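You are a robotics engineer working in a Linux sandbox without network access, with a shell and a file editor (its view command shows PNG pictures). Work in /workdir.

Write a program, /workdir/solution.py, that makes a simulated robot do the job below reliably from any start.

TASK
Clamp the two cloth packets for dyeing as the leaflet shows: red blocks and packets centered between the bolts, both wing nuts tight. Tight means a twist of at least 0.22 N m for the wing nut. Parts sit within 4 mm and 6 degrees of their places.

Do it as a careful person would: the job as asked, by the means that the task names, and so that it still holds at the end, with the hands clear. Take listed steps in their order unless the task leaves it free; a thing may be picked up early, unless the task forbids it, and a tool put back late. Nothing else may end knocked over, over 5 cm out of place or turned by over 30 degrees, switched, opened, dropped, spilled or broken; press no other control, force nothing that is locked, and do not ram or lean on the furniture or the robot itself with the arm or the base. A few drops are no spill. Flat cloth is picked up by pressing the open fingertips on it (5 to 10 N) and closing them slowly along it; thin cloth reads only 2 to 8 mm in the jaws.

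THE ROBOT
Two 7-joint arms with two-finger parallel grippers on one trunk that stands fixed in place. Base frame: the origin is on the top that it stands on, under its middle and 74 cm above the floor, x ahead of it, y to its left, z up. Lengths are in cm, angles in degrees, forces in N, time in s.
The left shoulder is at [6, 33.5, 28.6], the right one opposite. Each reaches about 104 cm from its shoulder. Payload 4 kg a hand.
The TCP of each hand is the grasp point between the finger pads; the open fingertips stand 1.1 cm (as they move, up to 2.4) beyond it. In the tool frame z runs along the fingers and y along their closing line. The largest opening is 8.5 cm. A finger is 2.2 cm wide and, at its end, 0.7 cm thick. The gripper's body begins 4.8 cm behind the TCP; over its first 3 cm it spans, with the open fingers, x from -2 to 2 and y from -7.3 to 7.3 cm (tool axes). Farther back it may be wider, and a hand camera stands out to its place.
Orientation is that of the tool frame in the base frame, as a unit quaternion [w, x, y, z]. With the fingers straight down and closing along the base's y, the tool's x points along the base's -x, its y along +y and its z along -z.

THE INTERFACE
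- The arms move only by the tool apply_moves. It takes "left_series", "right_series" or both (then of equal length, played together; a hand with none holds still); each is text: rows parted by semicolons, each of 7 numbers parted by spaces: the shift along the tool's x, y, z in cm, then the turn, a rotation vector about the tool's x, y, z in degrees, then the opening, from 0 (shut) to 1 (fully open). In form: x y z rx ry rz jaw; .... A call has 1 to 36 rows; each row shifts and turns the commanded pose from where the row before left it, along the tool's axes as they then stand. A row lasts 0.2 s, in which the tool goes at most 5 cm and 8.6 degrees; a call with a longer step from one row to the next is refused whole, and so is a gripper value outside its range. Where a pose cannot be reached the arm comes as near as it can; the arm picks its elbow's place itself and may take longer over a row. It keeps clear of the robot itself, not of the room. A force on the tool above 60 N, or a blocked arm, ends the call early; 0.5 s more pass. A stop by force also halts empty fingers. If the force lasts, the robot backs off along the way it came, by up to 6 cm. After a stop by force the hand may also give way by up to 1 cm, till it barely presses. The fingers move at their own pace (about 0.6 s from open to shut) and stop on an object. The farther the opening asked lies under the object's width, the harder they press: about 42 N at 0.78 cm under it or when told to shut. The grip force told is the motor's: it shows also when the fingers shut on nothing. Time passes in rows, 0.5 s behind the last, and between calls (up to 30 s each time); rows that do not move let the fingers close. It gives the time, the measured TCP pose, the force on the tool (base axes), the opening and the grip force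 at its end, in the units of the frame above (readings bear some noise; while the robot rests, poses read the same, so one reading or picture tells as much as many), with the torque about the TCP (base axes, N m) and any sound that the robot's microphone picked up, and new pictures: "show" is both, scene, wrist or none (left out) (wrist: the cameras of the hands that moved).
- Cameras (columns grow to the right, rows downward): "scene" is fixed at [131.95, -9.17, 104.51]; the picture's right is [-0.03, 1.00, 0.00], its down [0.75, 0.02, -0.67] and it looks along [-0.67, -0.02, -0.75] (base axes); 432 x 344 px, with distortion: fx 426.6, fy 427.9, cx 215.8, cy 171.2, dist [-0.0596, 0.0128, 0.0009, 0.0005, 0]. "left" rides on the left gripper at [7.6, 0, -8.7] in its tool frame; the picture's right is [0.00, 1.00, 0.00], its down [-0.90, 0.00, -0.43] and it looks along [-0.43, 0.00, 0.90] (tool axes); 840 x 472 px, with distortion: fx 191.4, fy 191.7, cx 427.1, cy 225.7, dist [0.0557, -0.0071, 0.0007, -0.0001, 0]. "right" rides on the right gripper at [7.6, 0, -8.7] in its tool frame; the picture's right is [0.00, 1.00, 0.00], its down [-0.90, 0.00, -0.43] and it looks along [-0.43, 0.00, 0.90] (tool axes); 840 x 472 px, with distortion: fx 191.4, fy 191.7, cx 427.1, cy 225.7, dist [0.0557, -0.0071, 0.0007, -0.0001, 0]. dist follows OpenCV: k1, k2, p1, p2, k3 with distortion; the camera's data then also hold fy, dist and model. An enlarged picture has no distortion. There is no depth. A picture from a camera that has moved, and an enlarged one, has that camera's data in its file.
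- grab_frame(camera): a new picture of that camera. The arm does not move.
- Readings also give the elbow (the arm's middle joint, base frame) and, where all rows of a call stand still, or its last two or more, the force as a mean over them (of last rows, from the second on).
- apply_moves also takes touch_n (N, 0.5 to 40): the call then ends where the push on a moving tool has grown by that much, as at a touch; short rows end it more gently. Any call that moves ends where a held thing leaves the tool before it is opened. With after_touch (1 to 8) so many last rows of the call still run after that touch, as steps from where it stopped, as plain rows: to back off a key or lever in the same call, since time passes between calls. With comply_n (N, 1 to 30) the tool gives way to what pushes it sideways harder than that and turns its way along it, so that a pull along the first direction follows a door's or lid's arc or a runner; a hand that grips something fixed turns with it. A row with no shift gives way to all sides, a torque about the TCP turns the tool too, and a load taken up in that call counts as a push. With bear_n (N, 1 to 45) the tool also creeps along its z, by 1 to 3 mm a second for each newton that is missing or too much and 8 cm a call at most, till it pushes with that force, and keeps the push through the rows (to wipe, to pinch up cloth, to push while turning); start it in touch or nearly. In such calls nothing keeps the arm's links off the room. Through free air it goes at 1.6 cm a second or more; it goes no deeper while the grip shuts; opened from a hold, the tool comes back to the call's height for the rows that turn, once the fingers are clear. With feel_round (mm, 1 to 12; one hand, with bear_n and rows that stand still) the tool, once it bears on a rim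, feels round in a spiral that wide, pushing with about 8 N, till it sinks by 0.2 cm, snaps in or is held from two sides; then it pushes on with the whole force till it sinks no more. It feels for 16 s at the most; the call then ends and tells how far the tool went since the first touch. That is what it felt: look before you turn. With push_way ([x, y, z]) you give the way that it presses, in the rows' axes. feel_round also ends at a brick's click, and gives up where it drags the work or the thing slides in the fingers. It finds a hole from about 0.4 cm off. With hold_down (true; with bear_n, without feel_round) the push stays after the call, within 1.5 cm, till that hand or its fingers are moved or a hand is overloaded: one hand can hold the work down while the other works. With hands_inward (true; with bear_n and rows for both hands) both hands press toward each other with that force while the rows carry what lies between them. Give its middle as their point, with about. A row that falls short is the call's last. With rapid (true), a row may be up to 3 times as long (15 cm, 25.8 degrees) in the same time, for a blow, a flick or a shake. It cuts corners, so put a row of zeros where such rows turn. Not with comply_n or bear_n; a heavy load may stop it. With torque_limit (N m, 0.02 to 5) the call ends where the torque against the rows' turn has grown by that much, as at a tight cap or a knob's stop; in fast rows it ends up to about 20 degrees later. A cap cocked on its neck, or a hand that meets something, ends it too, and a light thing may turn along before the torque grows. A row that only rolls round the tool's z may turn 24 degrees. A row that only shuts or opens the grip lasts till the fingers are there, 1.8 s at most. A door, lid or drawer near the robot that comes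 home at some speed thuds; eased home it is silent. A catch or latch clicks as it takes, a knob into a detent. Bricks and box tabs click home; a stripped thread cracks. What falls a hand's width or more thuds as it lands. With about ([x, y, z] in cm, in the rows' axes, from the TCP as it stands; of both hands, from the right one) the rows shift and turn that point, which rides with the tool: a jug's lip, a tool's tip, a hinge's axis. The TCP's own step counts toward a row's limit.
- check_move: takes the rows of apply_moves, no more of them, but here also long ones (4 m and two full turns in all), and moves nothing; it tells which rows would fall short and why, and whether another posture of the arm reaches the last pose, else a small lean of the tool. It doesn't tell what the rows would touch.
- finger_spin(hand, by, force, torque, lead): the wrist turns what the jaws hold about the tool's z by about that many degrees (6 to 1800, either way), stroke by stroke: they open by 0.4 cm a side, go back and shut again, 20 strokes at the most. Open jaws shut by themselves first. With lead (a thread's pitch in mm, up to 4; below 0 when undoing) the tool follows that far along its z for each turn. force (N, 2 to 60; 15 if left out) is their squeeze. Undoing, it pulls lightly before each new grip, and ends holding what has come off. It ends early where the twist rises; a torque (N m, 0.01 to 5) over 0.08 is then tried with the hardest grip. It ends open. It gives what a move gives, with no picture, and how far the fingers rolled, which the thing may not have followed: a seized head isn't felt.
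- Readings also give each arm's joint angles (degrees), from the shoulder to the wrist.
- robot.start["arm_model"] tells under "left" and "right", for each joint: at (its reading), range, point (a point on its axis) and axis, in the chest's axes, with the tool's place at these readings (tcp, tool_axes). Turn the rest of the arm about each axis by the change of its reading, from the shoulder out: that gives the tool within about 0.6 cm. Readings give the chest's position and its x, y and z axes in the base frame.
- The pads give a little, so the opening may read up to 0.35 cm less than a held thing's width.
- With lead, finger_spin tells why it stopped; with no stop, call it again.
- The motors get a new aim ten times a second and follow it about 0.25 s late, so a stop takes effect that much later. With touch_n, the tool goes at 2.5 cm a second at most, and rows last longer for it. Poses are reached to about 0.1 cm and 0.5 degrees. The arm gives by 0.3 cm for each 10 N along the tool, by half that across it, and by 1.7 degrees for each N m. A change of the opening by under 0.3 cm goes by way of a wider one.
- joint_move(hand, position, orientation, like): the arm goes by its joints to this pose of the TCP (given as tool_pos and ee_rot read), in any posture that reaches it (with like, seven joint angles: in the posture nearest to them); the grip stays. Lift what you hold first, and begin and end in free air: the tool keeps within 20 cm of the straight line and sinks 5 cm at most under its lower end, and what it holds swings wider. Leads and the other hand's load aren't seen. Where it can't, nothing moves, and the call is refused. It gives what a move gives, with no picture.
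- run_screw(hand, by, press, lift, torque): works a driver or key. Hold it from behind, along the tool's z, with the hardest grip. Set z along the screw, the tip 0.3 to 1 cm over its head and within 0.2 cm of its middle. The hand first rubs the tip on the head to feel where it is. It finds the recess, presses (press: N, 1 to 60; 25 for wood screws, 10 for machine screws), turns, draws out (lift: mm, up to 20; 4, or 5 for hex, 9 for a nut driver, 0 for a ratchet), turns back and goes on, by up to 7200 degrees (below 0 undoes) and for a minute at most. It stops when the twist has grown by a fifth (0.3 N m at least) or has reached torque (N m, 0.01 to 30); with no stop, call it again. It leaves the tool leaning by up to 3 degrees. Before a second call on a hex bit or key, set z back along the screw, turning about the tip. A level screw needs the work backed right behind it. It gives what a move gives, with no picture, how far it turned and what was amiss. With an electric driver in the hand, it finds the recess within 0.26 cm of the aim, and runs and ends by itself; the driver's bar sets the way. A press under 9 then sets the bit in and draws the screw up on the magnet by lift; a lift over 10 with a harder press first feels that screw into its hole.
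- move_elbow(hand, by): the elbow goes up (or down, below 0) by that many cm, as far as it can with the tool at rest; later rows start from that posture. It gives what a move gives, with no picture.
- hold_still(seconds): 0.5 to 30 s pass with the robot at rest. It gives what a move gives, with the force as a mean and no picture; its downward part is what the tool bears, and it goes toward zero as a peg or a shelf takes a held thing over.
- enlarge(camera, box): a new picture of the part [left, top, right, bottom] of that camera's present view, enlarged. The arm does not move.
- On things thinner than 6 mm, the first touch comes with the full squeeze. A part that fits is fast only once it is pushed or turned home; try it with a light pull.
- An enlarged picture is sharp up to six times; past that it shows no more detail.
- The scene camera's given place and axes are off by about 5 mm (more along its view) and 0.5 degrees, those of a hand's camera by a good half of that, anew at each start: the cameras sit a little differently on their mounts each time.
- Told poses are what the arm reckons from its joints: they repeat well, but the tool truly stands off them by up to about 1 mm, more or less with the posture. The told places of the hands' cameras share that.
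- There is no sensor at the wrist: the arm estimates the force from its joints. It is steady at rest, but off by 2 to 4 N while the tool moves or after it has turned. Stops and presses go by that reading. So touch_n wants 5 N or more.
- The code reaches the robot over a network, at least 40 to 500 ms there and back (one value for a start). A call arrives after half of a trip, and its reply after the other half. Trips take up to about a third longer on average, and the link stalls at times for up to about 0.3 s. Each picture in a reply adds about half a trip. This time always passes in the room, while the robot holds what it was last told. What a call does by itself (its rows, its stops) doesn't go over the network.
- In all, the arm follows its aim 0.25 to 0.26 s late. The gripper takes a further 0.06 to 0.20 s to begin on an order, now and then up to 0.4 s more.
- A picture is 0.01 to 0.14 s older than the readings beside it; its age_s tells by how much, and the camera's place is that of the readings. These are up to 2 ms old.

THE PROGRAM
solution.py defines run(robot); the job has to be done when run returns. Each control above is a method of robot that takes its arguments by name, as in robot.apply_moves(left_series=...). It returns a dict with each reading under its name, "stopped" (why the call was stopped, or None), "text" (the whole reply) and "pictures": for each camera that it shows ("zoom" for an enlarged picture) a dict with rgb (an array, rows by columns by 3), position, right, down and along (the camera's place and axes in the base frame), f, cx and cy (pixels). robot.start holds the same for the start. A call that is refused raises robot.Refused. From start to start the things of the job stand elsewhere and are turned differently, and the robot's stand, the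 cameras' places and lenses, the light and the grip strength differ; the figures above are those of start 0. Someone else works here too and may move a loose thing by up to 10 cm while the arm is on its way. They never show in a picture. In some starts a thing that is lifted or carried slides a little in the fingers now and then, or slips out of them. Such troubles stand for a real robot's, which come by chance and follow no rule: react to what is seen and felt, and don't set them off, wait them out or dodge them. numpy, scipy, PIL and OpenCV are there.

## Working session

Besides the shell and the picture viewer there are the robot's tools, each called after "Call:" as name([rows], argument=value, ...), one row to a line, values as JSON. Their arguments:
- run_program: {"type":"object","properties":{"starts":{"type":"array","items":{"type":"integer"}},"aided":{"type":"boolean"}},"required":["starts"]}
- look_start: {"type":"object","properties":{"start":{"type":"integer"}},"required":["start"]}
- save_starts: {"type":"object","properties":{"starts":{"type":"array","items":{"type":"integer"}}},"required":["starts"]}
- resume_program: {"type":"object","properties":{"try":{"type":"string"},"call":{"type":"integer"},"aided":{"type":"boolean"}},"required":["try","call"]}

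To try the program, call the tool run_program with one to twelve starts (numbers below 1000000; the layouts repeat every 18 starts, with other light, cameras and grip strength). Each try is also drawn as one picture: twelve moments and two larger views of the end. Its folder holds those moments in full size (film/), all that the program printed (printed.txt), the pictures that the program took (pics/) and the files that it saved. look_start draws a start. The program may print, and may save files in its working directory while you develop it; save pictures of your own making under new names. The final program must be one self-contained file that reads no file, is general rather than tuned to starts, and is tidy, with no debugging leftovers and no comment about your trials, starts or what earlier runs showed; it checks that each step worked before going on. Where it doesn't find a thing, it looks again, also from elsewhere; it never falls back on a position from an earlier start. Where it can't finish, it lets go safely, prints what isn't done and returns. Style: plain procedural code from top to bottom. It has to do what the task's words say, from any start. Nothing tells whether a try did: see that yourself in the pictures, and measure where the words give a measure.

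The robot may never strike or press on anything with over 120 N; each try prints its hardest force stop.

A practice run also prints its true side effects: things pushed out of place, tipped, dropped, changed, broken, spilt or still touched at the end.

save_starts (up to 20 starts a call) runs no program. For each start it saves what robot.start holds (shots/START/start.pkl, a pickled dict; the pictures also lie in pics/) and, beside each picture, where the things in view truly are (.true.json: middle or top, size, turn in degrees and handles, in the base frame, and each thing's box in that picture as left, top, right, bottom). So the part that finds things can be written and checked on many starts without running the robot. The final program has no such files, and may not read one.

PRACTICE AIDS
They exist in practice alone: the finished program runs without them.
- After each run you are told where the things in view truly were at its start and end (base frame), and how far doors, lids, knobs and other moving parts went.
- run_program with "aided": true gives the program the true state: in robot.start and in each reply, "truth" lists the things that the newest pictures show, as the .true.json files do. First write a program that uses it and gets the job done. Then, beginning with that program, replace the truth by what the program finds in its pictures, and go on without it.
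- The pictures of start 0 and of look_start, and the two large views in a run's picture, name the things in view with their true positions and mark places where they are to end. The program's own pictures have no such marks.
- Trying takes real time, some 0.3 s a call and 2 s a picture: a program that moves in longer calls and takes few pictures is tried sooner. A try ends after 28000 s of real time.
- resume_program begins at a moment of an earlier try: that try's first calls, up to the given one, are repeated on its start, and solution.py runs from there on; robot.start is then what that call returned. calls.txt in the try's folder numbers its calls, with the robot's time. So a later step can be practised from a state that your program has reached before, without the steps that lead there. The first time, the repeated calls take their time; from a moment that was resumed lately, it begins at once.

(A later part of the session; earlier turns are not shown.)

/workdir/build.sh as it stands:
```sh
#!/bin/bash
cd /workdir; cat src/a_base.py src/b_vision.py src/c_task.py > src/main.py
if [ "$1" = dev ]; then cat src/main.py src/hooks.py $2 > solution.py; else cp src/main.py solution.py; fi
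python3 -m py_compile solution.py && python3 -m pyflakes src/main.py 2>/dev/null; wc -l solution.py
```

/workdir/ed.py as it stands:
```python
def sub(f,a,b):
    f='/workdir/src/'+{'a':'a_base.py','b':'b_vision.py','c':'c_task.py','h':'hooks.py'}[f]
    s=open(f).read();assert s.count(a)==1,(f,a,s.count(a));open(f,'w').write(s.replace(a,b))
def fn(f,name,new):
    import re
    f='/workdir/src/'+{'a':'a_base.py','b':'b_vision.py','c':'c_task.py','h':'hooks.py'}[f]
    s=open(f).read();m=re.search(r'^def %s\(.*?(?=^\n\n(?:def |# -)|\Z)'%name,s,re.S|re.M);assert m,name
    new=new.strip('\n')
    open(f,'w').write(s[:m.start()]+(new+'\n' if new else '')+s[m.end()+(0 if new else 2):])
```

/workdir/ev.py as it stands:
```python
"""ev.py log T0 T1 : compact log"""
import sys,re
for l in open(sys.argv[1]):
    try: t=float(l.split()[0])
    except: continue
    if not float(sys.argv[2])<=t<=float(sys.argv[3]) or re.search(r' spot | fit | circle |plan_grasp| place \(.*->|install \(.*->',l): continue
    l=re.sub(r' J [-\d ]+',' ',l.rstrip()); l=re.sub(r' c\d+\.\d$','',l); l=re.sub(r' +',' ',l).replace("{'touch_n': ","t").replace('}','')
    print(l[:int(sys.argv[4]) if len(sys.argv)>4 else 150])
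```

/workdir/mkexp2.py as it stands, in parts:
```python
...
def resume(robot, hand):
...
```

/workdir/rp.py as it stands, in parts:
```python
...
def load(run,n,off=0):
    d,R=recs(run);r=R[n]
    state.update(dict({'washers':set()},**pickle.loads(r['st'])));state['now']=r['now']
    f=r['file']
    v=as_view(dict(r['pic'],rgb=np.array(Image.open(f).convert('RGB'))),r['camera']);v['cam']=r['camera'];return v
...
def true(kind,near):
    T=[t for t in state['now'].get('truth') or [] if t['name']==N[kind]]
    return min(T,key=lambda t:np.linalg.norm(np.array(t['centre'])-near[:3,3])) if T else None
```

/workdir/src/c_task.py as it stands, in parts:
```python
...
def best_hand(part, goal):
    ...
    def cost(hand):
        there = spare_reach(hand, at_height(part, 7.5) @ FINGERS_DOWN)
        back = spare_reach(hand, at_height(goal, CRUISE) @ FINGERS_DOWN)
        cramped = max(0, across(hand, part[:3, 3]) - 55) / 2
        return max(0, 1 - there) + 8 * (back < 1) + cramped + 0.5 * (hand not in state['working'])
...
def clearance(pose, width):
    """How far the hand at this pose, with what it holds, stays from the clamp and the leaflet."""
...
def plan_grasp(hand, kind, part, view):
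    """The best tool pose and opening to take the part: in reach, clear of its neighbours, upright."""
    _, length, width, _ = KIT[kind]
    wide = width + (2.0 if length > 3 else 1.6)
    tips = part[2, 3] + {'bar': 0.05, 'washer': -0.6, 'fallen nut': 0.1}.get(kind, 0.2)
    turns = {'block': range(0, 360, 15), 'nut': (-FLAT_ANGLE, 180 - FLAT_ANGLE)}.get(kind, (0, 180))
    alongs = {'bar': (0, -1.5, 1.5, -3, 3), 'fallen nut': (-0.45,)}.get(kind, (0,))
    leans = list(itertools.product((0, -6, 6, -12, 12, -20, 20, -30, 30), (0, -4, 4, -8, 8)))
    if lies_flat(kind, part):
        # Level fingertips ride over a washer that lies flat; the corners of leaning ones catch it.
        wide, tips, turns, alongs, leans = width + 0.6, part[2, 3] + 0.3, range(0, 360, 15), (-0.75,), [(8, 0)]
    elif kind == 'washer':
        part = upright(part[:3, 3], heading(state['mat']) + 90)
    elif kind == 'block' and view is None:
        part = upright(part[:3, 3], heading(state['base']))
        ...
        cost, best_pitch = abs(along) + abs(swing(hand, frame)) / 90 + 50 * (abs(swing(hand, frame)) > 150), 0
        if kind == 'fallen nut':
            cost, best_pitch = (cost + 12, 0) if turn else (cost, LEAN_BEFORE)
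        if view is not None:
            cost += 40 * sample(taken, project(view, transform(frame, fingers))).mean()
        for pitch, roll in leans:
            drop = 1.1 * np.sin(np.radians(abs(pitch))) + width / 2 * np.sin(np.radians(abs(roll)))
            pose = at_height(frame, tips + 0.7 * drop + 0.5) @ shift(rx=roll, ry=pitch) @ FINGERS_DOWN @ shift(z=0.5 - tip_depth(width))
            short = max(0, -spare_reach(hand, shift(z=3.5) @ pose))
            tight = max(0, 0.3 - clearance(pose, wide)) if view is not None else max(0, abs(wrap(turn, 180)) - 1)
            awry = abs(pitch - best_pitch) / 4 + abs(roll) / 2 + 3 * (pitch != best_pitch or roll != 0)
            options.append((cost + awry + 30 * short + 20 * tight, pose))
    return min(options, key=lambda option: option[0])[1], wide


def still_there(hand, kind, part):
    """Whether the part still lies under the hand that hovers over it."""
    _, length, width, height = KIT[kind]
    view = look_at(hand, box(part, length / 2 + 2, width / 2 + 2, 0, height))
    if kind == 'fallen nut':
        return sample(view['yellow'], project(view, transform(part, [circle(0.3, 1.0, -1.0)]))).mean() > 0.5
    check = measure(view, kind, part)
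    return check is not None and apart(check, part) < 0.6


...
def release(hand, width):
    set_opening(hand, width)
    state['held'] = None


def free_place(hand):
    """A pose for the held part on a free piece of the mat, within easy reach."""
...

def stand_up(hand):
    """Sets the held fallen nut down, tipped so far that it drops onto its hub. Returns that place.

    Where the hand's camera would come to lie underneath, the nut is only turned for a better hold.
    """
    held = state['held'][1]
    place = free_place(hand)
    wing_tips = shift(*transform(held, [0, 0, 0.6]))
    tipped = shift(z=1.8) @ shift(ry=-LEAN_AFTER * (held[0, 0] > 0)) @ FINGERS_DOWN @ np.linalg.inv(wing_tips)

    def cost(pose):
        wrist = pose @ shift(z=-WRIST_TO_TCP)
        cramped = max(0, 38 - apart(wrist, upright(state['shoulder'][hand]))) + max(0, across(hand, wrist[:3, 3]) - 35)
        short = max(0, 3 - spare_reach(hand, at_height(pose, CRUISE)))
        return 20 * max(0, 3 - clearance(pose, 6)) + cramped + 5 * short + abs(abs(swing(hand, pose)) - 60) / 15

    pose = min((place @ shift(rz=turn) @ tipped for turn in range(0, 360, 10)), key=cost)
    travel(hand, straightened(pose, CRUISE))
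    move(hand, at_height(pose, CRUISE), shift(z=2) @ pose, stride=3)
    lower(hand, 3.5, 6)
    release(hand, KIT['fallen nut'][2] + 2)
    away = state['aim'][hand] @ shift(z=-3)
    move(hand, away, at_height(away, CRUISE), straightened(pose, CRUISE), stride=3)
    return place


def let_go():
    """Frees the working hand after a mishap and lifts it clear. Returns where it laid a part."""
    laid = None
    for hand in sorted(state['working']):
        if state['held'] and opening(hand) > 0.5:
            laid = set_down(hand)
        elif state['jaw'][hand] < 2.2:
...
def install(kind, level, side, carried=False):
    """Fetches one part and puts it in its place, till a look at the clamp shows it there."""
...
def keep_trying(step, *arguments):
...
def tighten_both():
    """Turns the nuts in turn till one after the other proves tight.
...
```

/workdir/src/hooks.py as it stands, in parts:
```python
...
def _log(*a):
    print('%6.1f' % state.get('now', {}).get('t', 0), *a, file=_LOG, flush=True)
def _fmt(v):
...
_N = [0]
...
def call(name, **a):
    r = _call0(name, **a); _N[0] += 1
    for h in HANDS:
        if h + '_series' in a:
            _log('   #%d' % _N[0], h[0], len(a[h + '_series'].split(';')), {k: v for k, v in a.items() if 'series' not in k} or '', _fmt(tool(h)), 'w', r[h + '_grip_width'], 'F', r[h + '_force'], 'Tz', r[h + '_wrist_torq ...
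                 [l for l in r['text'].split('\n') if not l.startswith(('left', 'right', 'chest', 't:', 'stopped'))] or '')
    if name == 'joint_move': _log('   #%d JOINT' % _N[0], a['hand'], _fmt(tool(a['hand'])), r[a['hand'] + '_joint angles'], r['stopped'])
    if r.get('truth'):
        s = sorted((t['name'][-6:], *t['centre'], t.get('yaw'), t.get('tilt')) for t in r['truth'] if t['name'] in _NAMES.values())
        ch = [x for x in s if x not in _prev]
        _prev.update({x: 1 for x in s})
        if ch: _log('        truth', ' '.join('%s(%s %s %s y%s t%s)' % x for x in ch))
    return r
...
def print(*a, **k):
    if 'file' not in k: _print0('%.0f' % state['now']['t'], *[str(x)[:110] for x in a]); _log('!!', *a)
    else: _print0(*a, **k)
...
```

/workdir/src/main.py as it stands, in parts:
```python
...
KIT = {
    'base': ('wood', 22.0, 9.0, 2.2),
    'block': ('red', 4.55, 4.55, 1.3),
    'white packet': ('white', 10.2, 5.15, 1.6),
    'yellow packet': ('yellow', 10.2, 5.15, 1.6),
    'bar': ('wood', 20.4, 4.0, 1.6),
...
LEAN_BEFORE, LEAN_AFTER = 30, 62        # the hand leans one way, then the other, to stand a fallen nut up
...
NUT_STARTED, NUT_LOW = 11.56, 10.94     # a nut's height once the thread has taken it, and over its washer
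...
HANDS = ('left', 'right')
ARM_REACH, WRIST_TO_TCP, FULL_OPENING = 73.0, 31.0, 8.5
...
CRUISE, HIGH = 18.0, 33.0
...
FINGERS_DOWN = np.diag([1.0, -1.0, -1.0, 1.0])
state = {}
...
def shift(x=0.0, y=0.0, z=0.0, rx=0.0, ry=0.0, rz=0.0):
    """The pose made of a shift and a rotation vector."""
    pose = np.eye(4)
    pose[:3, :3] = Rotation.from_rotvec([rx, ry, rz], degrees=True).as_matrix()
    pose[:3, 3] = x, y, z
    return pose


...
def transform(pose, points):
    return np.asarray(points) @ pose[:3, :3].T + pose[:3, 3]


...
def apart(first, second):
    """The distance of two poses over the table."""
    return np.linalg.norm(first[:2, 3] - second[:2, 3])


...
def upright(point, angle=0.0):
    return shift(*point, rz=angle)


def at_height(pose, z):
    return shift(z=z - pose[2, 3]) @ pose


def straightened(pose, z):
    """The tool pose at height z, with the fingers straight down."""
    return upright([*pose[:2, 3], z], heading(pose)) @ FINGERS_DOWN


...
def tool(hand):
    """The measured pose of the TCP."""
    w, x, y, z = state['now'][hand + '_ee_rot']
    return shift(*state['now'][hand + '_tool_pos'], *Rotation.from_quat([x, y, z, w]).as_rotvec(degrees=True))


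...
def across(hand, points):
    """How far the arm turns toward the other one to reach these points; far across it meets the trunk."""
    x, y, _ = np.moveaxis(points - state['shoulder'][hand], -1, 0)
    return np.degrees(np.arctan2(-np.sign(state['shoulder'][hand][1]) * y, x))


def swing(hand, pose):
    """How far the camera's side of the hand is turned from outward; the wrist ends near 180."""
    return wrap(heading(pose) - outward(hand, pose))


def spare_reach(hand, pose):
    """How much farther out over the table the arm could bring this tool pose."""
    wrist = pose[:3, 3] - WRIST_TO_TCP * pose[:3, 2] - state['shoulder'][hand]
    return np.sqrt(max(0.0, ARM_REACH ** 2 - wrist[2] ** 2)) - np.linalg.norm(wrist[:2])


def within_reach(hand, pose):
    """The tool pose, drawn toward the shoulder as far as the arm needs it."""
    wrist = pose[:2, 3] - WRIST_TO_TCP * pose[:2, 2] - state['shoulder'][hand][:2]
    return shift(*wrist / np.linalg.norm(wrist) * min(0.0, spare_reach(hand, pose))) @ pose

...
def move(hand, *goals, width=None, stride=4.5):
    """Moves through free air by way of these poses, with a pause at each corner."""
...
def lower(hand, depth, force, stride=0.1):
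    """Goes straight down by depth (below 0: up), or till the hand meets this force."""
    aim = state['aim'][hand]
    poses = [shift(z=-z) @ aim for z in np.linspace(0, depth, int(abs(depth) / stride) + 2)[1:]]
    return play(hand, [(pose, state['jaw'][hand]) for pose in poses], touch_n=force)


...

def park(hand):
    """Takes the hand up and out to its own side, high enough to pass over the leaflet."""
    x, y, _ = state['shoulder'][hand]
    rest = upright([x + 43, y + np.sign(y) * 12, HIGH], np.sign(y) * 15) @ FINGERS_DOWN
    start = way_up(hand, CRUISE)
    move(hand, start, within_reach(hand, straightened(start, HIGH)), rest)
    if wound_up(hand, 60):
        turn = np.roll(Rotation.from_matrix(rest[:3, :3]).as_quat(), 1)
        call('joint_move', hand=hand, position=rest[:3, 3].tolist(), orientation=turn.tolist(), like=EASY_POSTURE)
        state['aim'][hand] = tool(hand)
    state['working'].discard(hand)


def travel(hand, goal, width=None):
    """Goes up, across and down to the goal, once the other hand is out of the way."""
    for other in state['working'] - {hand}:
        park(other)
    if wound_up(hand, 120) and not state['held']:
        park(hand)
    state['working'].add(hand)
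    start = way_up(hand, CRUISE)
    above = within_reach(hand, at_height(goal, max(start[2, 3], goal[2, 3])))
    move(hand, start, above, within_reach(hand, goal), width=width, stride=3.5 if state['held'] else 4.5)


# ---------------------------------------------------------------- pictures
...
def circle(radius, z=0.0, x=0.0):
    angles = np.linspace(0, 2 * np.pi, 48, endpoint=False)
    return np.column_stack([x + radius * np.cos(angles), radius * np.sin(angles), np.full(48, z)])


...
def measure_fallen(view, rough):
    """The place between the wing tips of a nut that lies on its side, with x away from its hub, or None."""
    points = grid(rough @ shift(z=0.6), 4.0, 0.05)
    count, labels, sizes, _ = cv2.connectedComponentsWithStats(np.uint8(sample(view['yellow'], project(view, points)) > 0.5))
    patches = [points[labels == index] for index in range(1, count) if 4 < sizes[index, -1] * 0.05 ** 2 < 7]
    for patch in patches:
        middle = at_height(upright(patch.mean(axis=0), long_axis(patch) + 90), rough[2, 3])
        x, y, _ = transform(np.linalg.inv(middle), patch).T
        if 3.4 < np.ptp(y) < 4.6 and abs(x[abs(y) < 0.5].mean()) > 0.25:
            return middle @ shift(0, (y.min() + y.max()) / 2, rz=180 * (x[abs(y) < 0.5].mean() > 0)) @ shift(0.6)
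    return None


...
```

```bash
cd /workdir; python3 ev.py runs/031_start374/log.txt 508 560 200 | grep -v 'measure (view[0-9]* base\|fix_base' | head -60; grep -n '#28[0-9]\|#29[0-9]' runs/031_start374/log.txt | cut -c1-150
```

```text
 510.2 #279 l 4 D[37.14 10.28 17.99|h-35.7 t0.2] w 5.36 F [0.4, -1.1, 0.1] Tz 0.11 
 510.2 measure (view280 fallen nut [41.06 8.71 1.10|h0.0 t0.0]) -> [39.93 9.32 1.10|h83.4 t0.0] TRUE [39.9, 8.7, 1.9] y-3.0 t90 z0.5
 515.1 #281 l 20 D[39.99 9.23 7.05|h83.5 t12.1] w 5.43 F [0.5, -0.5, 0.5] Tz -0.05 
 515.1 still_there (left fallen nut [39.93 9.32 1.10|h83.4 t0.0]) -> True 
 517.7 #283 l 9 t8 D[39.96 9.21 3.60|h83.3 t12.1] w 5.43 F [0.1, -1.2, -0.8] Tz 0.0 
 519.1 #284 l 2 D[39.94 9.23 3.58|h83.4 t12.1] w 3.93 F [-1.6, -0.3, -0.5] Tz 0.07 
 519.1 truth ng nut(39.9 8.7 1.9 y-4.0 t90)
 520.3 #285 l 3 t10 D[39.96 9.16 4.49|h83.3 t12.2] w 3.93 F [0.1, 0.2, -1.0] Tz -0.12 
 520.3 truth ng nut(39.9 8.6 2.8 y-4.0 t90)
 521.3 #286 l 2 D[39.96 9.20 7.43|h83.3 t12.1] w 3.93 F [-0.2, 0.6, -2.0] Tz -0.13 
 521.3 truth ng nut(39.9 8.6 5.7 y-4.0 t90)
 521.3 pick (left fallen nut [39.93 9.32 1.10|h83.4 t0.0] view280) -> D[0.61 0.00 2.41|h0.0 t12.0] 
 522.7 #287 l 4 D[39.96 9.21 18.00|h83.5 t12.0] w 3.93 F [1.2, 0.4, -2.0] Tz -0.21 
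 522.7 truth ng nut(39.9 8.6 16.3 y-4.0 t90)
 522.7 free_place (left) -> [55.12 -5.38 1.10|h83.5 t0.0] 
 529.5 #290 l 29 D[56.29 -3.88 18.03|h-126.3 t0.1] w 3.93 F [0.7, 1.2, -0.4] Tz -0.18 
 529.5 truth ng nut(56.4 -3.7 16.2 y150.0 t78)
 532.9 #291 l 14 D[56.58 -3.75 5.68|h-126.8 t61.6] w 3.93 F [1.1, -1.6, 3.6] Tz -0.42 ['the left upper arm leant on something, up to 29 N']
 532.9 truth ng nut(55.7 -4.9 4.6 y159.0 t16)
 539.8 #292 l 36 t6 D[57.43 -3.61 4.43|h-129.4 t60.4] w 3.93 F [-1.8, 1.0, -3.9] Tz 0.32 stopped in row 32 (left hand): the arm was blocked (upper arm on something outside); the commanded pose is now 
 539.8 truth ng nut(56.6 -4.8 3.4 y159.0 t17)
 541.1 #293 l 2 D[57.52 -3.54 4.41|h-129.5 t60.4] w 5.93 F [-2.1, -1.3, -2.0] Tz 0.21 ['the left upper arm leant on something, up to 54 N', 'hardest press of base, trunk or arm so far: 72 N', 'stops s
 541.1 truth ng nut(56.7 -4.7 2.2 y162.0 t0)
 545.3 #294 l 17 D[56.07 -3.82 17.19|h-126.6 t0.9] w 5.93 F [-0.2, 1.9, -2.6] Tz -0.05 ['the left upper arm leant on something, up to 56 N', 'hardest press of base, trunk or arm so far: 72 N', 'stops 
 545.3 stand_up (left) -> [55.12 -5.38 1.10|h83.5 t0.0] 
 548.9 #295 l 15 D[49.18 -0.70 18.11|h-37.9 t0.9] w 5.93 F [1.1, 1.3, -3.5] Tz 0.12 ['hardest press of base, trunk or arm so far: 72 N', 'stops so far: 1']
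 548.9 measure (view296 fallen nut [56.82 -4.58 1.10|h0.0 t0.0]) -> None TRUE [56.7, -4.7, 2.2] y162.0 t0 z1.1
 548.9 measure (view296 nut [56.82 -4.58 1.10|h0.0 t0.0]) -> [56.76 -4.61 1.10|h-17.7 t0.0] TRUE [56.7, -4.7, 2.2] y162.0 t0 z1.1
 551.0 #297 l 6 D[56.65 -4.66 7.20|h-40.0 t0.8] w 3.12 F [-1.7, 3.4, -2.5] Tz 0.23 ['hardest press of base, trunk or arm so far: 72 N', 'stops so far: 1']
 551.0 measure (view298 nut [56.76 -4.61 1.10|h-17.7 t0.0]) -> [56.75 -4.65 1.10|h-22.5 t0.0] TRUE [56.7, -4.7, 2.2] y162.0 t0 z1.1
 551.0 still_there (left nut [56.76 -4.61 1.10|h-17.7 t0.0]) -> True 
 552.0 #299 l 1 D[56.71 -4.62 7.18|h-40.0 t0.8] w 3.12 F [-0.1, 1.8, -4.1] Tz 0.29 ['hardest press of base, trunk or arm so far: 72 N', 'stops so far: 1']
 554.4 #300 l 9 t8 D[56.60 -4.59 3.68|h-40.0 t0.8] w 3.12 F [-0.9, 0.2, 1.5] Tz -0.1 ['hardest press of base, trunk or arm so far: 72 N', 'stops so far: 1']
 555.6 #301 l 2 D[56.61 -4.59 3.71|h-40.5 t0.8] w 1.43 F [-0.3, 1.6, 1.8] Tz -0.16 ['hardest press of base, trunk or arm so far: 72 N', 'stops so far: 1']
 556.8 #302 l 3 t10 D[56.67 -4.57 4.61|h-40.5 t0.8] w 1.43 F [-0.4, -2.4, -1.3] Tz -0.01 ['hardest press of base, trunk or arm so far: 72 N', 'stops so far: 1']
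 556.8 truth ng nut(56.7 -4.7 3.1 y162.0 t0)
 557.8 #303 l 2 D[56.69 -4.61 7.54|h-40.5 t0.8] w 1.43 F [-1.2, -0.2, -1.3] Tz -0.05 ['hardest press of base, trunk or arm so far: 72 N', 'stops so far: 1']
 557.8 truth ng nut(56.7 -4.7 6.0 y162.0 t0)
 557.8 pick (left nut [56.76 -4.61 1.10|h-17.7 t0.0] view296) -> D[0.15 0.00 2.61|h-22.5 t0.0] 
 557.8 == place (left nut 11.70 -1)
19: 515.1    #281 l 20  D[39.99 9.23 7.05|h83.5 t12.1] w 5.43 F [0.5, -0.5, 0.5] Tz -0.05 J 45 34 26 117 -46 37 -68  
21: 517.7    #283 l 9 {'touch_n': 8} D[39.96 9.21 3.60|h83.3 t12.1] w 5.43 F [0.1, -1.2, -0.8] Tz 0.0 J 42 38 21 118 -51 32 -63  
22: 519.1    #284 l 2  D[39.94 9.23 3.58|h83.4 t12.1] w 3.93 F [-1.6, -0.3, -0.5] Tz 0.07 J 42 38 21 118 -51 32 -62  
24: 520.3    #285 l 3 {'touch_n': 10} D[39.96 9.16 4.49|h83.3 t12.2] w 3.93 F [0.1, 0.2, -1.0] Tz -0.12 J 42 37 22 118 -50 33 -64  
26: 521.3    #286 l 2  D[39.96 9.20 7.43|h83.3 t12.1] w 3.93 F [-0.2, 0.6, -2.0] Tz -0.13 J 45 33 26 117 -45 37 -69  
29: 522.7    #287 l 4  D[39.96 9.21 18.00|h83.5 t12.0] w 3.93 F [1.2, 0.4, -2.0] Tz -0.21 J 52 22 34 110 -30 52 -84  
32: 529.5    #290 l 29  D[56.29 -3.88 18.03|h-126.3 t0.1] w 3.93 F [0.7, 1.2, -0.4] Tz -0.18 J 31 50 -12 54 9 77 85  
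34: 532.9    #291 l 14  D[56.58 -3.75 5.68|h-126.8 t61.6] w 3.93 F [1.1, -1.6, 3.6] Tz -0.42 J 3 83 -34 42 -22 84 118  ['the left upper arm leant on s
36: 539.8    #292 l 36 {'touch_n': 6} D[57.43 -3.61 4.43|h-129.4 t60.4] w 3.93 F [-1.8, 1.0, -3.9] Tz 0.32 J 3 84 -34 40 -22 84 120 stopped in row 32 
38: 541.1    #293 l 2  D[57.52 -3.54 4.41|h-129.5 t60.4] w 5.93 F [-2.1, -1.3, -2.0] Tz 0.21 J 3 84 -34 40 -22 84 120  ['the left upper arm leant on s
40: 545.3    #294 l 17  D[56.07 -3.82 17.19|h-126.6 t0.9] w 5.93 F [-0.2, 1.9, -2.6] Tz -0.05 J 31 50 -12 54 9 77 86  ['the left upper arm leant on so
42: 548.9    #295 l 15  D[49.18 -0.70 18.11|h-37.9 t0.9] w 5.93 F [1.1, 1.3, -3.5] Tz 0.12 J 42 39 9 75 -7 68 5  ['hardest press of base, trunk or arm
48: 551.0    #297 l 6  D[56.65 -4.66 7.20|h-40.0 t0.8] w 3.12 F [-1.7, 3.4, -2.5] Tz 0.23 J 39 57 7 59 -7 65 8  ['hardest press of base, trunk or arm 
52: 552.0    #299 l 1  D[56.71 -4.62 7.18|h-40.0 t0.8] w 3.12 F [-0.1, 1.8, -4.1] Tz 0.29 J 39 57 7 59 -7 65 8  ['hardest press of base, trunk or arm 
```

```bash
cd /workdir; cat > j2.py <<'EOF'
import re,glob,sys,numpy as np
for f in sorted(glob.glob('/workdir/runs/%s*/log.txt'%sys.argv[1])):
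    best={'l':(-99,),'r':(-99,)}
    for l in open(f):
        m=re.search(r'#(\d+) ([lr]) (\d+) .*?D\[(\S+) (\S+) (\S+)\|h(\S+) t(\S+)\].* J (\S+) (\S+) (\S+) (\S+)',l)
        if m:
            h=m.group(2); a=abs(int(m.group(10)))
            if a>best[h][0]: best[h]=(a,*m.group(4,5,6,8,9,11,12))
    n=int(f.split('start')[1].split('/')[0])%18
    print(f[14:26],n,45 if n in (0,1,6,9,12,13,14,15,17) else 135 if n in (5,16) else 90,*[' '.join(map(str,v))+' |' for v in best.values()])
EOF
python3 j2.py '02[56]'; python3 - <<'EOF'
import json,glob
for s in (0,2,5,14):
    for f in glob.glob(f'/workdir/shots/{s}/**/*scene*.true.json',recursive=True):
        d=json.load(open(f)); d=d if isinstance(d,list) else d.get('things',d)
        print(s,[ (t['name'],t['centre'],t['size'],t['yaw']) for t in d if 'leaflet' in t['name'] or 'board' in t['name']])
EOF
```

```text
025_start360 0 45 70 71.81 10.17 3.68 0.3 14 -17 36 | 73 66.09 4.52 3.62 0.1 37 24 30 |
025_start364 4 90 69 55.38 4.74 6.61 20.0 42 50 51 | 71 72.70 -15.48 3.42 0.2 7 -28 39 |
025_start365 5 135 68 56.88 -15.00 18.03 0.1 42 -12 14 | 76 83.10 -21.82 3.60 12.4 7 6 24 |
025_start367 7 90 70 55.03 4.78 6.31 19.7 10 -47 51 | 68 55.40 14.92 3.47 0.0 42 -7 40 |
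025_start368 8 90 78 72.69 6.54 3.46 0.3 17 -28 22 | 70 54.77 -14.93 6.52 19.9 -6 -59 63 |
025_start369 9 45 77 75.32 13.79 3.71 0.2 22 39 23 | 70 41.31 -2.87 13.93 0.1 0 -94 96 |
025_start370 10 90 67 55.32 4.97 5.92 20.0 40 41 52 | 75 71.15 -6.59 3.42 0.2 14 -36 32 |
025_start371 11 90 70 69.35 3.11 6.04 0.1 21 -18 32 | 69 50.43 20.05 3.74 0.3 50 0 38 |
025_start372 12 45 76 75.37 13.97 3.75 0.1 13 -12 22 | 53 58.63 -9.06 3.37 0.1 32 15 77 |
025_start374 14 45 78 89.18 13.44 3.83 30.3 23 26 25 | 58 66.16 -12.08 5.98 0.3 26 17 59 |
025_start376 16 135 68 56.67 -15.05 17.93 0.3 41 -22 16 | 73 75.96 -21.55 3.23 0.2 14 19 30 |
025_start377 17 45 70 71.71 10.37 3.65 0.5 16 -12 37 | 74 66.13 4.63 3.62 0.2 40 35 30 |
026_start380 2 90 68 55.30 4.76 5.96 20.0 41 45 52 | 66 67.10 -4.14 3.30 0.2 22 -10 46 |
026_start381 3 90 72 57.29 -10.98 4.42 3.7 59 62 53 | 67 58.38 10.04 3.59 0.1 34 -18 45 |
026_start382 4 90 67 51.48 -12.99 14.29 0.4 26 -66 49 | 72 72.70 -15.21 3.32 0.3 6 -34 39 |
026_start383 5 135 68 56.61 -15.04 17.97 0.1 40 -27 17 | 74 75.97 -21.54 3.49 0.3 5 -21 28 |
026_start385 7 90 68 51.47 -12.99 13.96 0.3 26 -67 49 | 68 55.50 14.90 3.54 0.2 44 1 40 |
026_start386 8 90 81 64.61 2.29 3.61 67.4 4 3 48 | 62 54.65 -14.98 6.66 20.2 0 -38 64 |
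026_start387 9 45 78 75.27 13.71 3.70 0.4 23 50 22 | 47 47.03 2.51 5.70 0.1 36 -9 84 |
026_start388 10 90 68 51.84 -12.85 13.91 0.2 26 -66 49 | 74 71.34 -6.54 3.37 0.2 17 -24 31 |
026_start390 12 45 78 75.28 13.78 3.68 0.3 23 48 23 | 54 58.57 -9.03 3.35 0.1 16 -15 76 |
026_start391 13 45 78 75.85 14.29 3.82 5.8 28 60 28 | 48 47.00 2.49 5.59 0.0 34 -13 84 |
026_start393 15 45 78 75.30 13.55 3.75 0.1 23 49 23 | 55 60.12 -9.10 3.38 0.3 16 -15 72 |
026_start394 16 135 67 56.56 -15.30 18.03 0.1 42 -12 16 | 76 42.68 11.70 3.66 0.1 21 -75 75 |
0 [('clamp leaflet', [24.6, 17.9, 13.3], [42.0, 19.3, 26.5], 42.0), ('project board', [46.3, -3.9, 1.0], [86.0, 33.0, 1.9], 45.0)]
2 [('clamp leaflet', [24.5, -14.1, 13.3], [42.0, 19.3, 26.5], 98.0), ('project board', [55.5, -5.0, 1.0], [86.0, 33.0, 1.9], 90.0)]
5 [('clamp leaflet', [41.3, -41.6, 13.3], [42.0, 19.3, 26.5], 131.0), ('project board', [56.9, -13.8, 1.0], [86.0, 33.0, 1.9], 135.0)]
14 [('clamp leaflet', [27.3, 21.5, 13.3], [42.0, 19.3, 26.5], 42.0), ('project board', [49.9, -0.4, 1.0], [86.0, 33.0, 1.9], 45.0)]
```

View /workdir/runs/031_start374/film/10_539s.png

```text
The path /workdir/runs/031_start374/film/10_539s.png does not exist. Please provide a valid path.
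```

```bash
cd /workdir; cat > leaf.py <<'EOF'
import re,glob,sys,pickle,json,numpy as np
from scipy.spatial.transform import Rotation as R
def fk(s,h,J):
    m=s['arm_model'][h]; T=np.eye(4); P=[]
    for i in range(7):
        p=np.array(m['point'][i],float); a=np.array(m['axis'][i],float); P.append(T[:3,:3]@p+T[:3,3])
        Q=np.eye(4); Q[:3,:3]=R.from_rotvec(a*np.radians(J[i]-m['at'][i])).as_matrix(); Q[:3,3]=p-Q[:3,:3]@p; T=T@Q
    return np.array(P)@np.array(s['chest axes'])+s['chest position']
def leaflet(n):
    for f in glob.glob(f'/workdir/shots/{n}/**/*.true.json',recursive=True):
        d=json.load(open(f)); d=d if isinstance(d,list) else d.get('things',d)
        for t in d:
            if 'leaflet' in t['name']: return t
for f in sorted(glob.glob('/workdir/runs/%s*/log.txt'%sys.argv[1])):
    n=int(f.split('start')[1].split('/')[0])
    if not glob.glob(f'/workdir/shots/{n}/start.pkl'): n%=18
    s=pickle.load(open(f'/workdir/shots/{n}/start.pkl','rb')); L=leaflet(n)
    c=np.array(L['centre'][:2]); u=np.array([np.cos(np.radians(L['yaw'])),np.sin(np.radians(L['yaw']))]); v=np.array([-u[1],u[0]])
    if v@(np.array([50,0])-c)>0: v=-v
    edge=np.array([[*(c+u*a+v*float(sys.argv[2])),26.5] for a in np.linspace(-21,21,43)])
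    best=(99,)
    for l in open(f):
        m=re.search(r'#(\d+) ([lr]) (\d+) .*?D\[(\S+) (\S+) (\S+)\|h(\S+) t(\S+)\].* J ((?:\S+ ){7})',l)
        if m:
            h={'l':'left','r':'right'}[m.group(2)]; J=list(map(float,m.group(9).split())); P=fk(s,h,J)
            pts=np.vstack([np.linspace(P[1],P[3],43),np.linspace(P[3],P[5],32)])
            d=np.linalg.norm(pts[:,None]-edge[None],axis=2).min(axis=1)
            if d.min()<best[0]: best=(round(d.min(),1),'at',d.argmin(),h,'#'+m.group(1),*m.group(4,5,6,8),J[:4])
    print(f[14:26],n%18,*best)
EOF
python3 leaf.py '031' 9.6;python3 leaf.py '031' 4; python3 leaf.py '031' 0; python3 leaf.py '02[56]' 4; ls runs/031_start374/film
```

```text
031_start374 14 4.2 at 18 left #292 57.43 -3.61 4.43 60.4 [3.0, 84.0, -34.0, 40.0]
031_start374 14 5.1 at 26 left #292 57.43 -3.61 4.43 60.4 [3.0, 84.0, -34.0, 40.0]
031_start374 14 5.8 at 32 left #293 57.52 -3.54 4.41 60.4 [3.0, 84.0, -34.0, 40.0]
025_start360 0 9.3 at 73 left #290 47.78 8.81 5.87 35.5 [-18.0, 56.0, -58.0, 131.0]
025_start364 4 7.5 at 13 left #461 55.38 4.74 6.61 20.0 [42.0, 69.0, 50.0, 51.0]
025_start365 5 6.9 at 19 right #99 83.10 -21.82 3.60 12.4 [7.0, 76.0, 6.0, 24.0]
025_start367 7 8.8 at 16 left #426 55.34 4.83 5.92 19.9 [39.0, 67.0, 38.0, 50.0]
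025_start368 8 10.7 at 19 left #519 55.26 4.65 5.89 20.1 [39.0, 66.0, 37.0, 51.0]
025_start369 9 7.1 at 22 left #254 75.40 13.79 3.70 0.3 [22.0, 77.0, 39.0, 23.0]
025_start370 10 8.6 at 15 left #451 55.33 4.97 5.91 19.9 [40.0, 67.0, 41.0, 52.0]
025_start371 11 6.2 at 9 right #118 50.43 20.05 3.74 0.3 [50.0, 69.0, 0.0, 38.0]
025_start372 12 7.4 at 21 left #248 75.37 13.97 3.75 0.1 [13.0, 76.0, -12.0, 22.0]
025_start374 14 6.3 at 20 left #311 89.24 13.39 3.84 30.3 [23.0, 78.0, 21.0, 25.0]
025_start376 16 7.4 at 17 right #27 75.95 -21.55 3.24 0.2 [14.0, 73.0, 19.0, 30.0]
025_start377 17 8.8 at 74 left #415 47.53 9.13 5.91 35.3 [-3.0, 43.0, -33.0, 132.0]
026_start380 2 9.0 at 15 right #93 67.09 -4.17 3.37 0.2 [22.0, 66.0, -10.0, 46.0]
026_start381 3 6.3 at 13 left #229 57.29 -10.98 4.42 3.7 [59.0, 72.0, 62.0, 53.0]
026_start382 4 8.3 at 13 left #302 55.30 4.46 6.63 19.7 [40.0, 66.0, 40.0, 52.0]
026_start383 5 7.9 at 19 right #90 76.02 -21.45 4.42 0.3 [5.0, 74.0, -21.0, 27.0]
026_start385 7 8.5 at 16 left #421 55.57 4.70 5.89 20.1 [40.0, 68.0, 44.0, 51.0]
026_start386 8 9.3 at 20 left #309 67.10 2.65 3.43 1.1 [40.0, 70.0, 42.0, 46.0]
026_start387 9 6.6 at 22 left #202 75.27 13.71 3.70 0.4 [23.0, 78.0, 50.0, 22.0]
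026_start388 10 8.3 at 15 left #443 55.78 4.81 5.90 19.9 [40.0, 68.0, 44.0, 51.0]
026_start390 12 6.1 at 19 left #202 75.28 13.79 3.68 0.3 [23.0, 78.0, 48.0, 23.0]
026_start391 13 6.4 at 21 left #203 75.85 14.29 3.82 5.8 [28.0, 78.0, 60.0, 28.0]
026_start393 15 6.0 at 19 left #221 75.30 13.53 3.81 0.1 [23.0, 78.0, 49.0, 23.0]
026_start394 16 7.3 at 17 right #234 42.68 11.70 3.66 0.1 [21.0, 76.0, -75.0, 75.0]
00_498s.png
01_498s.png
02_523s.png
03_523s.png
04_523s.png
05_551s.png
06_551s.png
07_582s.png
08_582s.png
09_582s.png
10_583s.png
11_583s.png
```

```bash
cd /workdir; cat > e.py <<'EOF'
from ed import *
fn('a','spare_reach','''
def spare_reach(hand, pose):
    """How much farther out over the table the arm could bring this tool pose.

    A low wrist gets less reach, for it would lay the upper arm on the leaflet.
    """
    wrist = pose[:3, 3] - WRIST_TO_TCP * pose[:3, 2] - state['shoulder'][hand]
    reach = ARM_REACH - 0.3 * max(0.0, 8 - wrist[2])
    return np.sqrt(max(0.0, reach ** 2 - wrist[2] ** 2)) - np.linalg.norm(wrist[:2])
''')
sub('a','''def park(hand):''','''def raise_elbow(hand):
    """Lifts an elbow that has sunk to one side, away from the leaflet."""
    if abs(state['now'][hand + '_joint angles'][2]) > 40:
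        call('move_elbow', hand=hand, by=15)


def park(hand):''')
sub('a','''stride=3.5 if state['held'] else 4.5)
''','''stride=3.5 if state['held'] else 4.5)
    raise_elbow(hand)
''')
sub('b',"""The place between the wing tips of a nut that lies on its side, with x away from its hub, or None.""","""The place to grip a nut that lies on its side across its wings, with x away from its hub, or None.""")
sub('b',"@ shift(0.6)\n","@ shift(0.15)\n")
sub('c',"circle(0.3, 1.0, -1.0)","circle(0.3, 1.0, -0.55)")
sub('c',"""{'bar': (0, -1.5, 1.5, -3, 3), 'fallen nut': (-0.45,)}.get(kind, (0,))""","""(0, -1.5, 1.5, -3, 3) if kind == 'bar' else (0,)""")
sub('c',"short = max(0, -spare_reach(hand, shift(z=3.5) @ pose))","short = max(0, -spare_reach(hand, pose), -spare_reach(hand, shift(z=3.5) @ pose))")
fn('c','stand_up','''
def stand_up(hand):
    """Sets the held fallen nut down, tipped so far that it drops onto its hub. Returns that place.

    Where the hand's camera would come to lie underneath, the nut is only turned for a better hold.
    """
    held = state['held'][1]
    place = free_place(hand)
    tipping = held[0, 0] > 0
    wing_tips = shift(*transform(held, [0.45, 0, 0.6]))

    def leaning(turn, lean):
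        return place @ shift(z=1.8, rz=turn) @ shift(ry=lean) @ FINGERS_DOWN @ np.linalg.inv(wing_tips)

    def cost(pose):
        wrist = pose @ shift(z=-WRIST_TO_TCP)
        cramped = max(0, 38 - apart(wrist, upright(state['shoulder'][hand]))) + max(0, across(hand, wrist[:3, 3]) - 42)
        short = max(0, 8 - spare_reach(hand, pose), 3 - spare_reach(hand, at_height(pose, CRUISE)))
        return 20 * max(0, 3 - clearance(pose, 6)) + cramped + 5 * short + abs(abs(swing(hand, pose)) - 70) / 15

    turn = min(range(0, 360, 10), key=lambda turn: cost(leaning(turn, -LEAN_AFTER if tipping else LEAN_BEFORE)))
    pose = leaning(turn, -LEAN_AFTER) if tipping else leaning(turn + 180, 0)
    travel(hand, straightened(pose, CRUISE))
    move(hand, at_height(pose, CRUISE), stride=3)
    raise_elbow(hand)
    move(hand, shift(z=2) @ pose, stride=3)
    lower(hand, 3.5, 6, stride=0.15)
    release(hand, KIT['fallen nut'][2] + 2)
    away = state['aim'][hand] @ shift(z=-3)
    move(hand, away, at_height(away, CRUISE), straightened(pose, CRUISE), stride=3)
    return place
''')
sub('h',"""    if name == 'joint_move':""","""    if name == 'move_elbow': _log('   #%d ELBOW' % _N[0], a['hand'], _fmt(tool(a['hand'])), r[a['hand'] + '_joint angles'], r[a['hand'] + '_elbow'], r['stopped'], [l for l in r['text'].split('\\n') if not l.startswith(('left', 'right', 'chest', 't:', 'stopped'))] or '')
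    if name == 'joint_move':""")
EOF
python3 e.py; cat > dev/e2.py <<'EOF'
def experiment(robot):
    resume(robot,'left')
    install('nut',11.7,-1, carried=True)
    state['nuts'][-1]=NUT_STARTED
    keep_trying(run_down,-1)
    tighten_both()
    let_go()
    for h in HANDS: park(h)
EOF
python3 mkexp2.py dev/e2.py 025_start371:234 025_start374:270; python3 ev.py runs/026_start386/log.txt 0 2000 200 | grep -B14 -A6 't67\.' | cut -c1-170 | head -50
```

```text
 649.8 #307 l 1 D[67.03 2.63 6.90|h-34.9 t1.1] w 5.48 F [-1.0, 0.3, 1.6] Tz 0.11 
 652.3 #308 l 9 t8 D[67.08 2.68 3.31|h-35.0 t1.1] w 5.48 F [1.8, -0.6, 0.6] Tz 0.15 
 653.8 #309 l 2 D[67.10 2.65 3.43|h-35.0 t1.1] w 3.88 F [1.3, 0.0, 1.7] Tz 0.09 
 653.8 truth ng nut(66.6 3.1 1.9 y-127.0 t90)
 655.1 #310 l 3 t10 D[67.12 2.67 4.28|h-35.0 t1.1] w 3.88 F [-1.6, -1.6, -1.0] Tz -0.25 
 655.1 truth ng nut(66.6 3.1 2.7 y-127.0 t90)
 656.2 #311 l 2 D[67.09 2.70 7.17|h-35.0 t1.1] w 3.88 F [-1.2, -0.5, -1.7] Tz -0.09 
 656.2 truth ng nut(66.6 3.1 5.6 y-127.0 t90)
 656.2 pick (left fallen nut [67.00 2.64 1.10|h-35.0 t0.0] view304) -> D[-0.10 0.00 2.33|h0.0 t0.0] 
 657.7 #312 l 4 D[66.81 2.59 17.94|h-35.0 t1.1] w 3.88 F [-1.4, 0.0, -2.7] Tz -0.18 
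 657.7 truth ng nut(66.3 3.0 16.4 y-127.0 t90)
 657.7 truth block(51.2 -4.9 4.0 y178.0 t0)
 661.1 #314 l 11 D[64.37 2.18 17.89|h-104.9 t1.2] w 3.88 F [0.8, -1.6, -3.0] Tz -0.08 
 661.1 truth ng nut(64.6 2.9 16.3 y164.0 t91)
 665.0 #315 l 15 D[64.57 2.23 5.64|h-107.2 t67.3] w 3.88 F [-2.6, -6.1, -2.4] Tz 0.02 
 665.0 truth ng nut(64.3 1.1 4.4 y148.0 t23)
 671.1 #316 l 33 t5 D[64.61 2.29 3.61|h-107.0 t67.4] w 3.88 F [0.4, 0.8, -0.4] Tz 0.24 stopped in row 27 (left hand): the force on the tool changed by as much as was aske
 671.1 truth ng nut(64.3 1.2 2.4 y148.0 t23)
 672.6 #317 l 2 D[64.61 2.29 3.60|h-107.0 t67.4] w 5.84 F [-0.1, 0.9, -1.1] Tz 0.14 
 672.6 truth ng nut(64.5 1.6 2.2 y145.0 t0)
 676.8 #318 l 17 D[64.53 2.24 18.05|h-105.3 t1.1] w 5.84 F [3.1, 5.9, -0.2] Tz -0.09 
 676.8 stand_up (left) -> [64.29 0.93 1.10|h-35.0 t0.0] 
 679.9 #319 l 12 D[57.49 4.59 17.93|h-29.3 t1.2] w 5.84 F [2.5, 6.6, 1.6] Tz 0.11 
 679.9 measure (view320 fallen nut [64.59 1.53 1.10|h0.0 t0.0]) -> None TRUE [64.5, 1.6, 2.2] y145.0 t0 z1.1
 679.9 measure (view320 nut [64.59 1.53 1.10|h0.0 t0.0]) -> [64.54 1.56 1.10|h-34.7 t0.0] TRUE [64.5, 1.6, 2.2] y145.0 t0 z1.1
```

Call:
resume_program(try="025_start371", call=234, aided=true)

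```text
start 371: the program ran to its end; ended at 1005 s after 287 calls; force stops 0; side effects: none; picture: runs/032_start371/film.png
truly, at the start (base frame, cm): resist block middle [58.5, -19.0, 1.8], turned 90.0 degrees; cloth packet middle [41.5, -23.0, 1.9], turned 93.0 degrees; cloth packet middle [50.0, -23.0, 1.9], turned 86.0 degrees; resist block middle [57.7, -28.9, 1.8], turned -40.0 degrees; clamp bar middle [62.2, 1.3, 1.9], turned -63.0 degrees; steel washer middle [58.5, 20.0, 2.0], turned 90.0 degrees; steel washer middle [50.5, 20.0, 2.0], turned 90.0 degrees; wing nut middle [58.5, 28.0, 2.2], turned 110.0 degrees; wing nut middle [50.5, 28.0, 2.2], turned 130.0 degrees; clamp base middle [46.5, 0.0, 6.4], turned 90.0 degrees; project board middle [50.5, 0.0, 1.0], turned 90.0 degrees; clamp leaflet middle [17.4, -5.1, 13.3], turned 94.0 degrees
truly, at the end (base frame, cm): cloth packet middle [46.7, 0.5, 5.4], turned 85.0 degrees; cloth packet middle [46.5, 0.5, 7.0], turned 85.0 degrees; resist block middle [46.6, 0.6, 8.4], turned 44.0 degrees; clamp bar middle [46.4, 0.6, 9.9], turned -95.0 degrees; steel washer middle [45.7, -7.4, 10.8], turned 37.0 degrees; steel washer middle [47.0, 8.5, 10.8], turned 129.0 degrees; wing nut middle [45.7, -7.5, 11.9], turned 23.0 degrees; wing nut middle [47.0, 8.5, 11.9], turned -127.0 degrees; yellow t-shirt middle [32.7, 57.1, 3.2], its own corners (two of the hem, then the upper outer ends) [[40.6, 57.6, 0.1], [33.4, 56.7, 0.1], [27.7, 66.9, 0.1], [38.2, 49.4, 0.1]], the middle of its top edge [24.3, 59.3, 0.5], 20% lying open
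506 Trying again: a move was stopped: stopped in row 4 (left hand): the held thing left the tool; the commanded pose is now the 
527 Trying again: a move was stopped: stopped in row 2 (left hand): the held thing left the tool; the commanded pose is now the
```

Call:
resume_program(try="025_start374", call=270, aided=true)

```text
start 374: the program ran to its end; ended at 1083 s after 339 calls; force stops 0; side effects: none; picture: runs/033_start374/film.png
truly, at the start (base frame, cm): resist block middle [43.7, -18.4, 1.8], turned -87.0 degrees; cloth packet middle [27.2, -10.3, 1.9], turned 48.0 degrees; cloth packet middle [33.2, -16.3, 1.9], turned 41.0 degrees; resist block middle [36.4, -25.8, 1.8], turned 45.0 degrees; clamp bar middle [52.8, -5.5, 1.9], turned -138.0 degrees; steel washer middle [69.7, 8.1, 2.0], turned 45.0 degrees; steel washer middle [64.0, 13.8, 2.0], turned 45.0 degrees; wing nut middle [75.3, 13.8, 2.2], turned 65.0 degrees; wing nut middle [71.4, 18.9, 2.2], turned 180.0 degrees; clamp leaflet middle [27.3, 21.5, 13.3], turned 42.0 degrees; clamp base middle [47.0, 2.5, 6.4], turned 45.0 degrees; project board middle [49.9, -0.4, 1.0], turned 45.0 degrees
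truly, at the end (base frame, cm): resist block middle [47.0, 2.8, 3.9], turned -60.0 degrees; cloth packet middle [47.1, 2.7, 5.4], turned 43.0 degrees; cloth packet middle [47.1, 2.8, 7.0], turned 43.0 degrees; resist block middle [47.1, 2.7, 8.4], turned 72.0 degrees; clamp bar middle [47.1, 2.8, 9.9], turned -138.0 degrees; steel washer middle [41.2, -2.7, 10.7], turned 42.0 degrees; steel washer middle [52.9, 8.1, 10.8], turned 63.0 degrees; wing nut middle [41.1, -2.7, 11.9], turned -24.0 degrees; wing nut middle [52.9, 8.2, 11.9], turned -64.0 degrees; clamp leaflet middle [27.3, 21.5, 13.3], turned 42.0 degrees; yarn cake middle [51.3, 76.0, 3.0], turned 18.0 degrees
```

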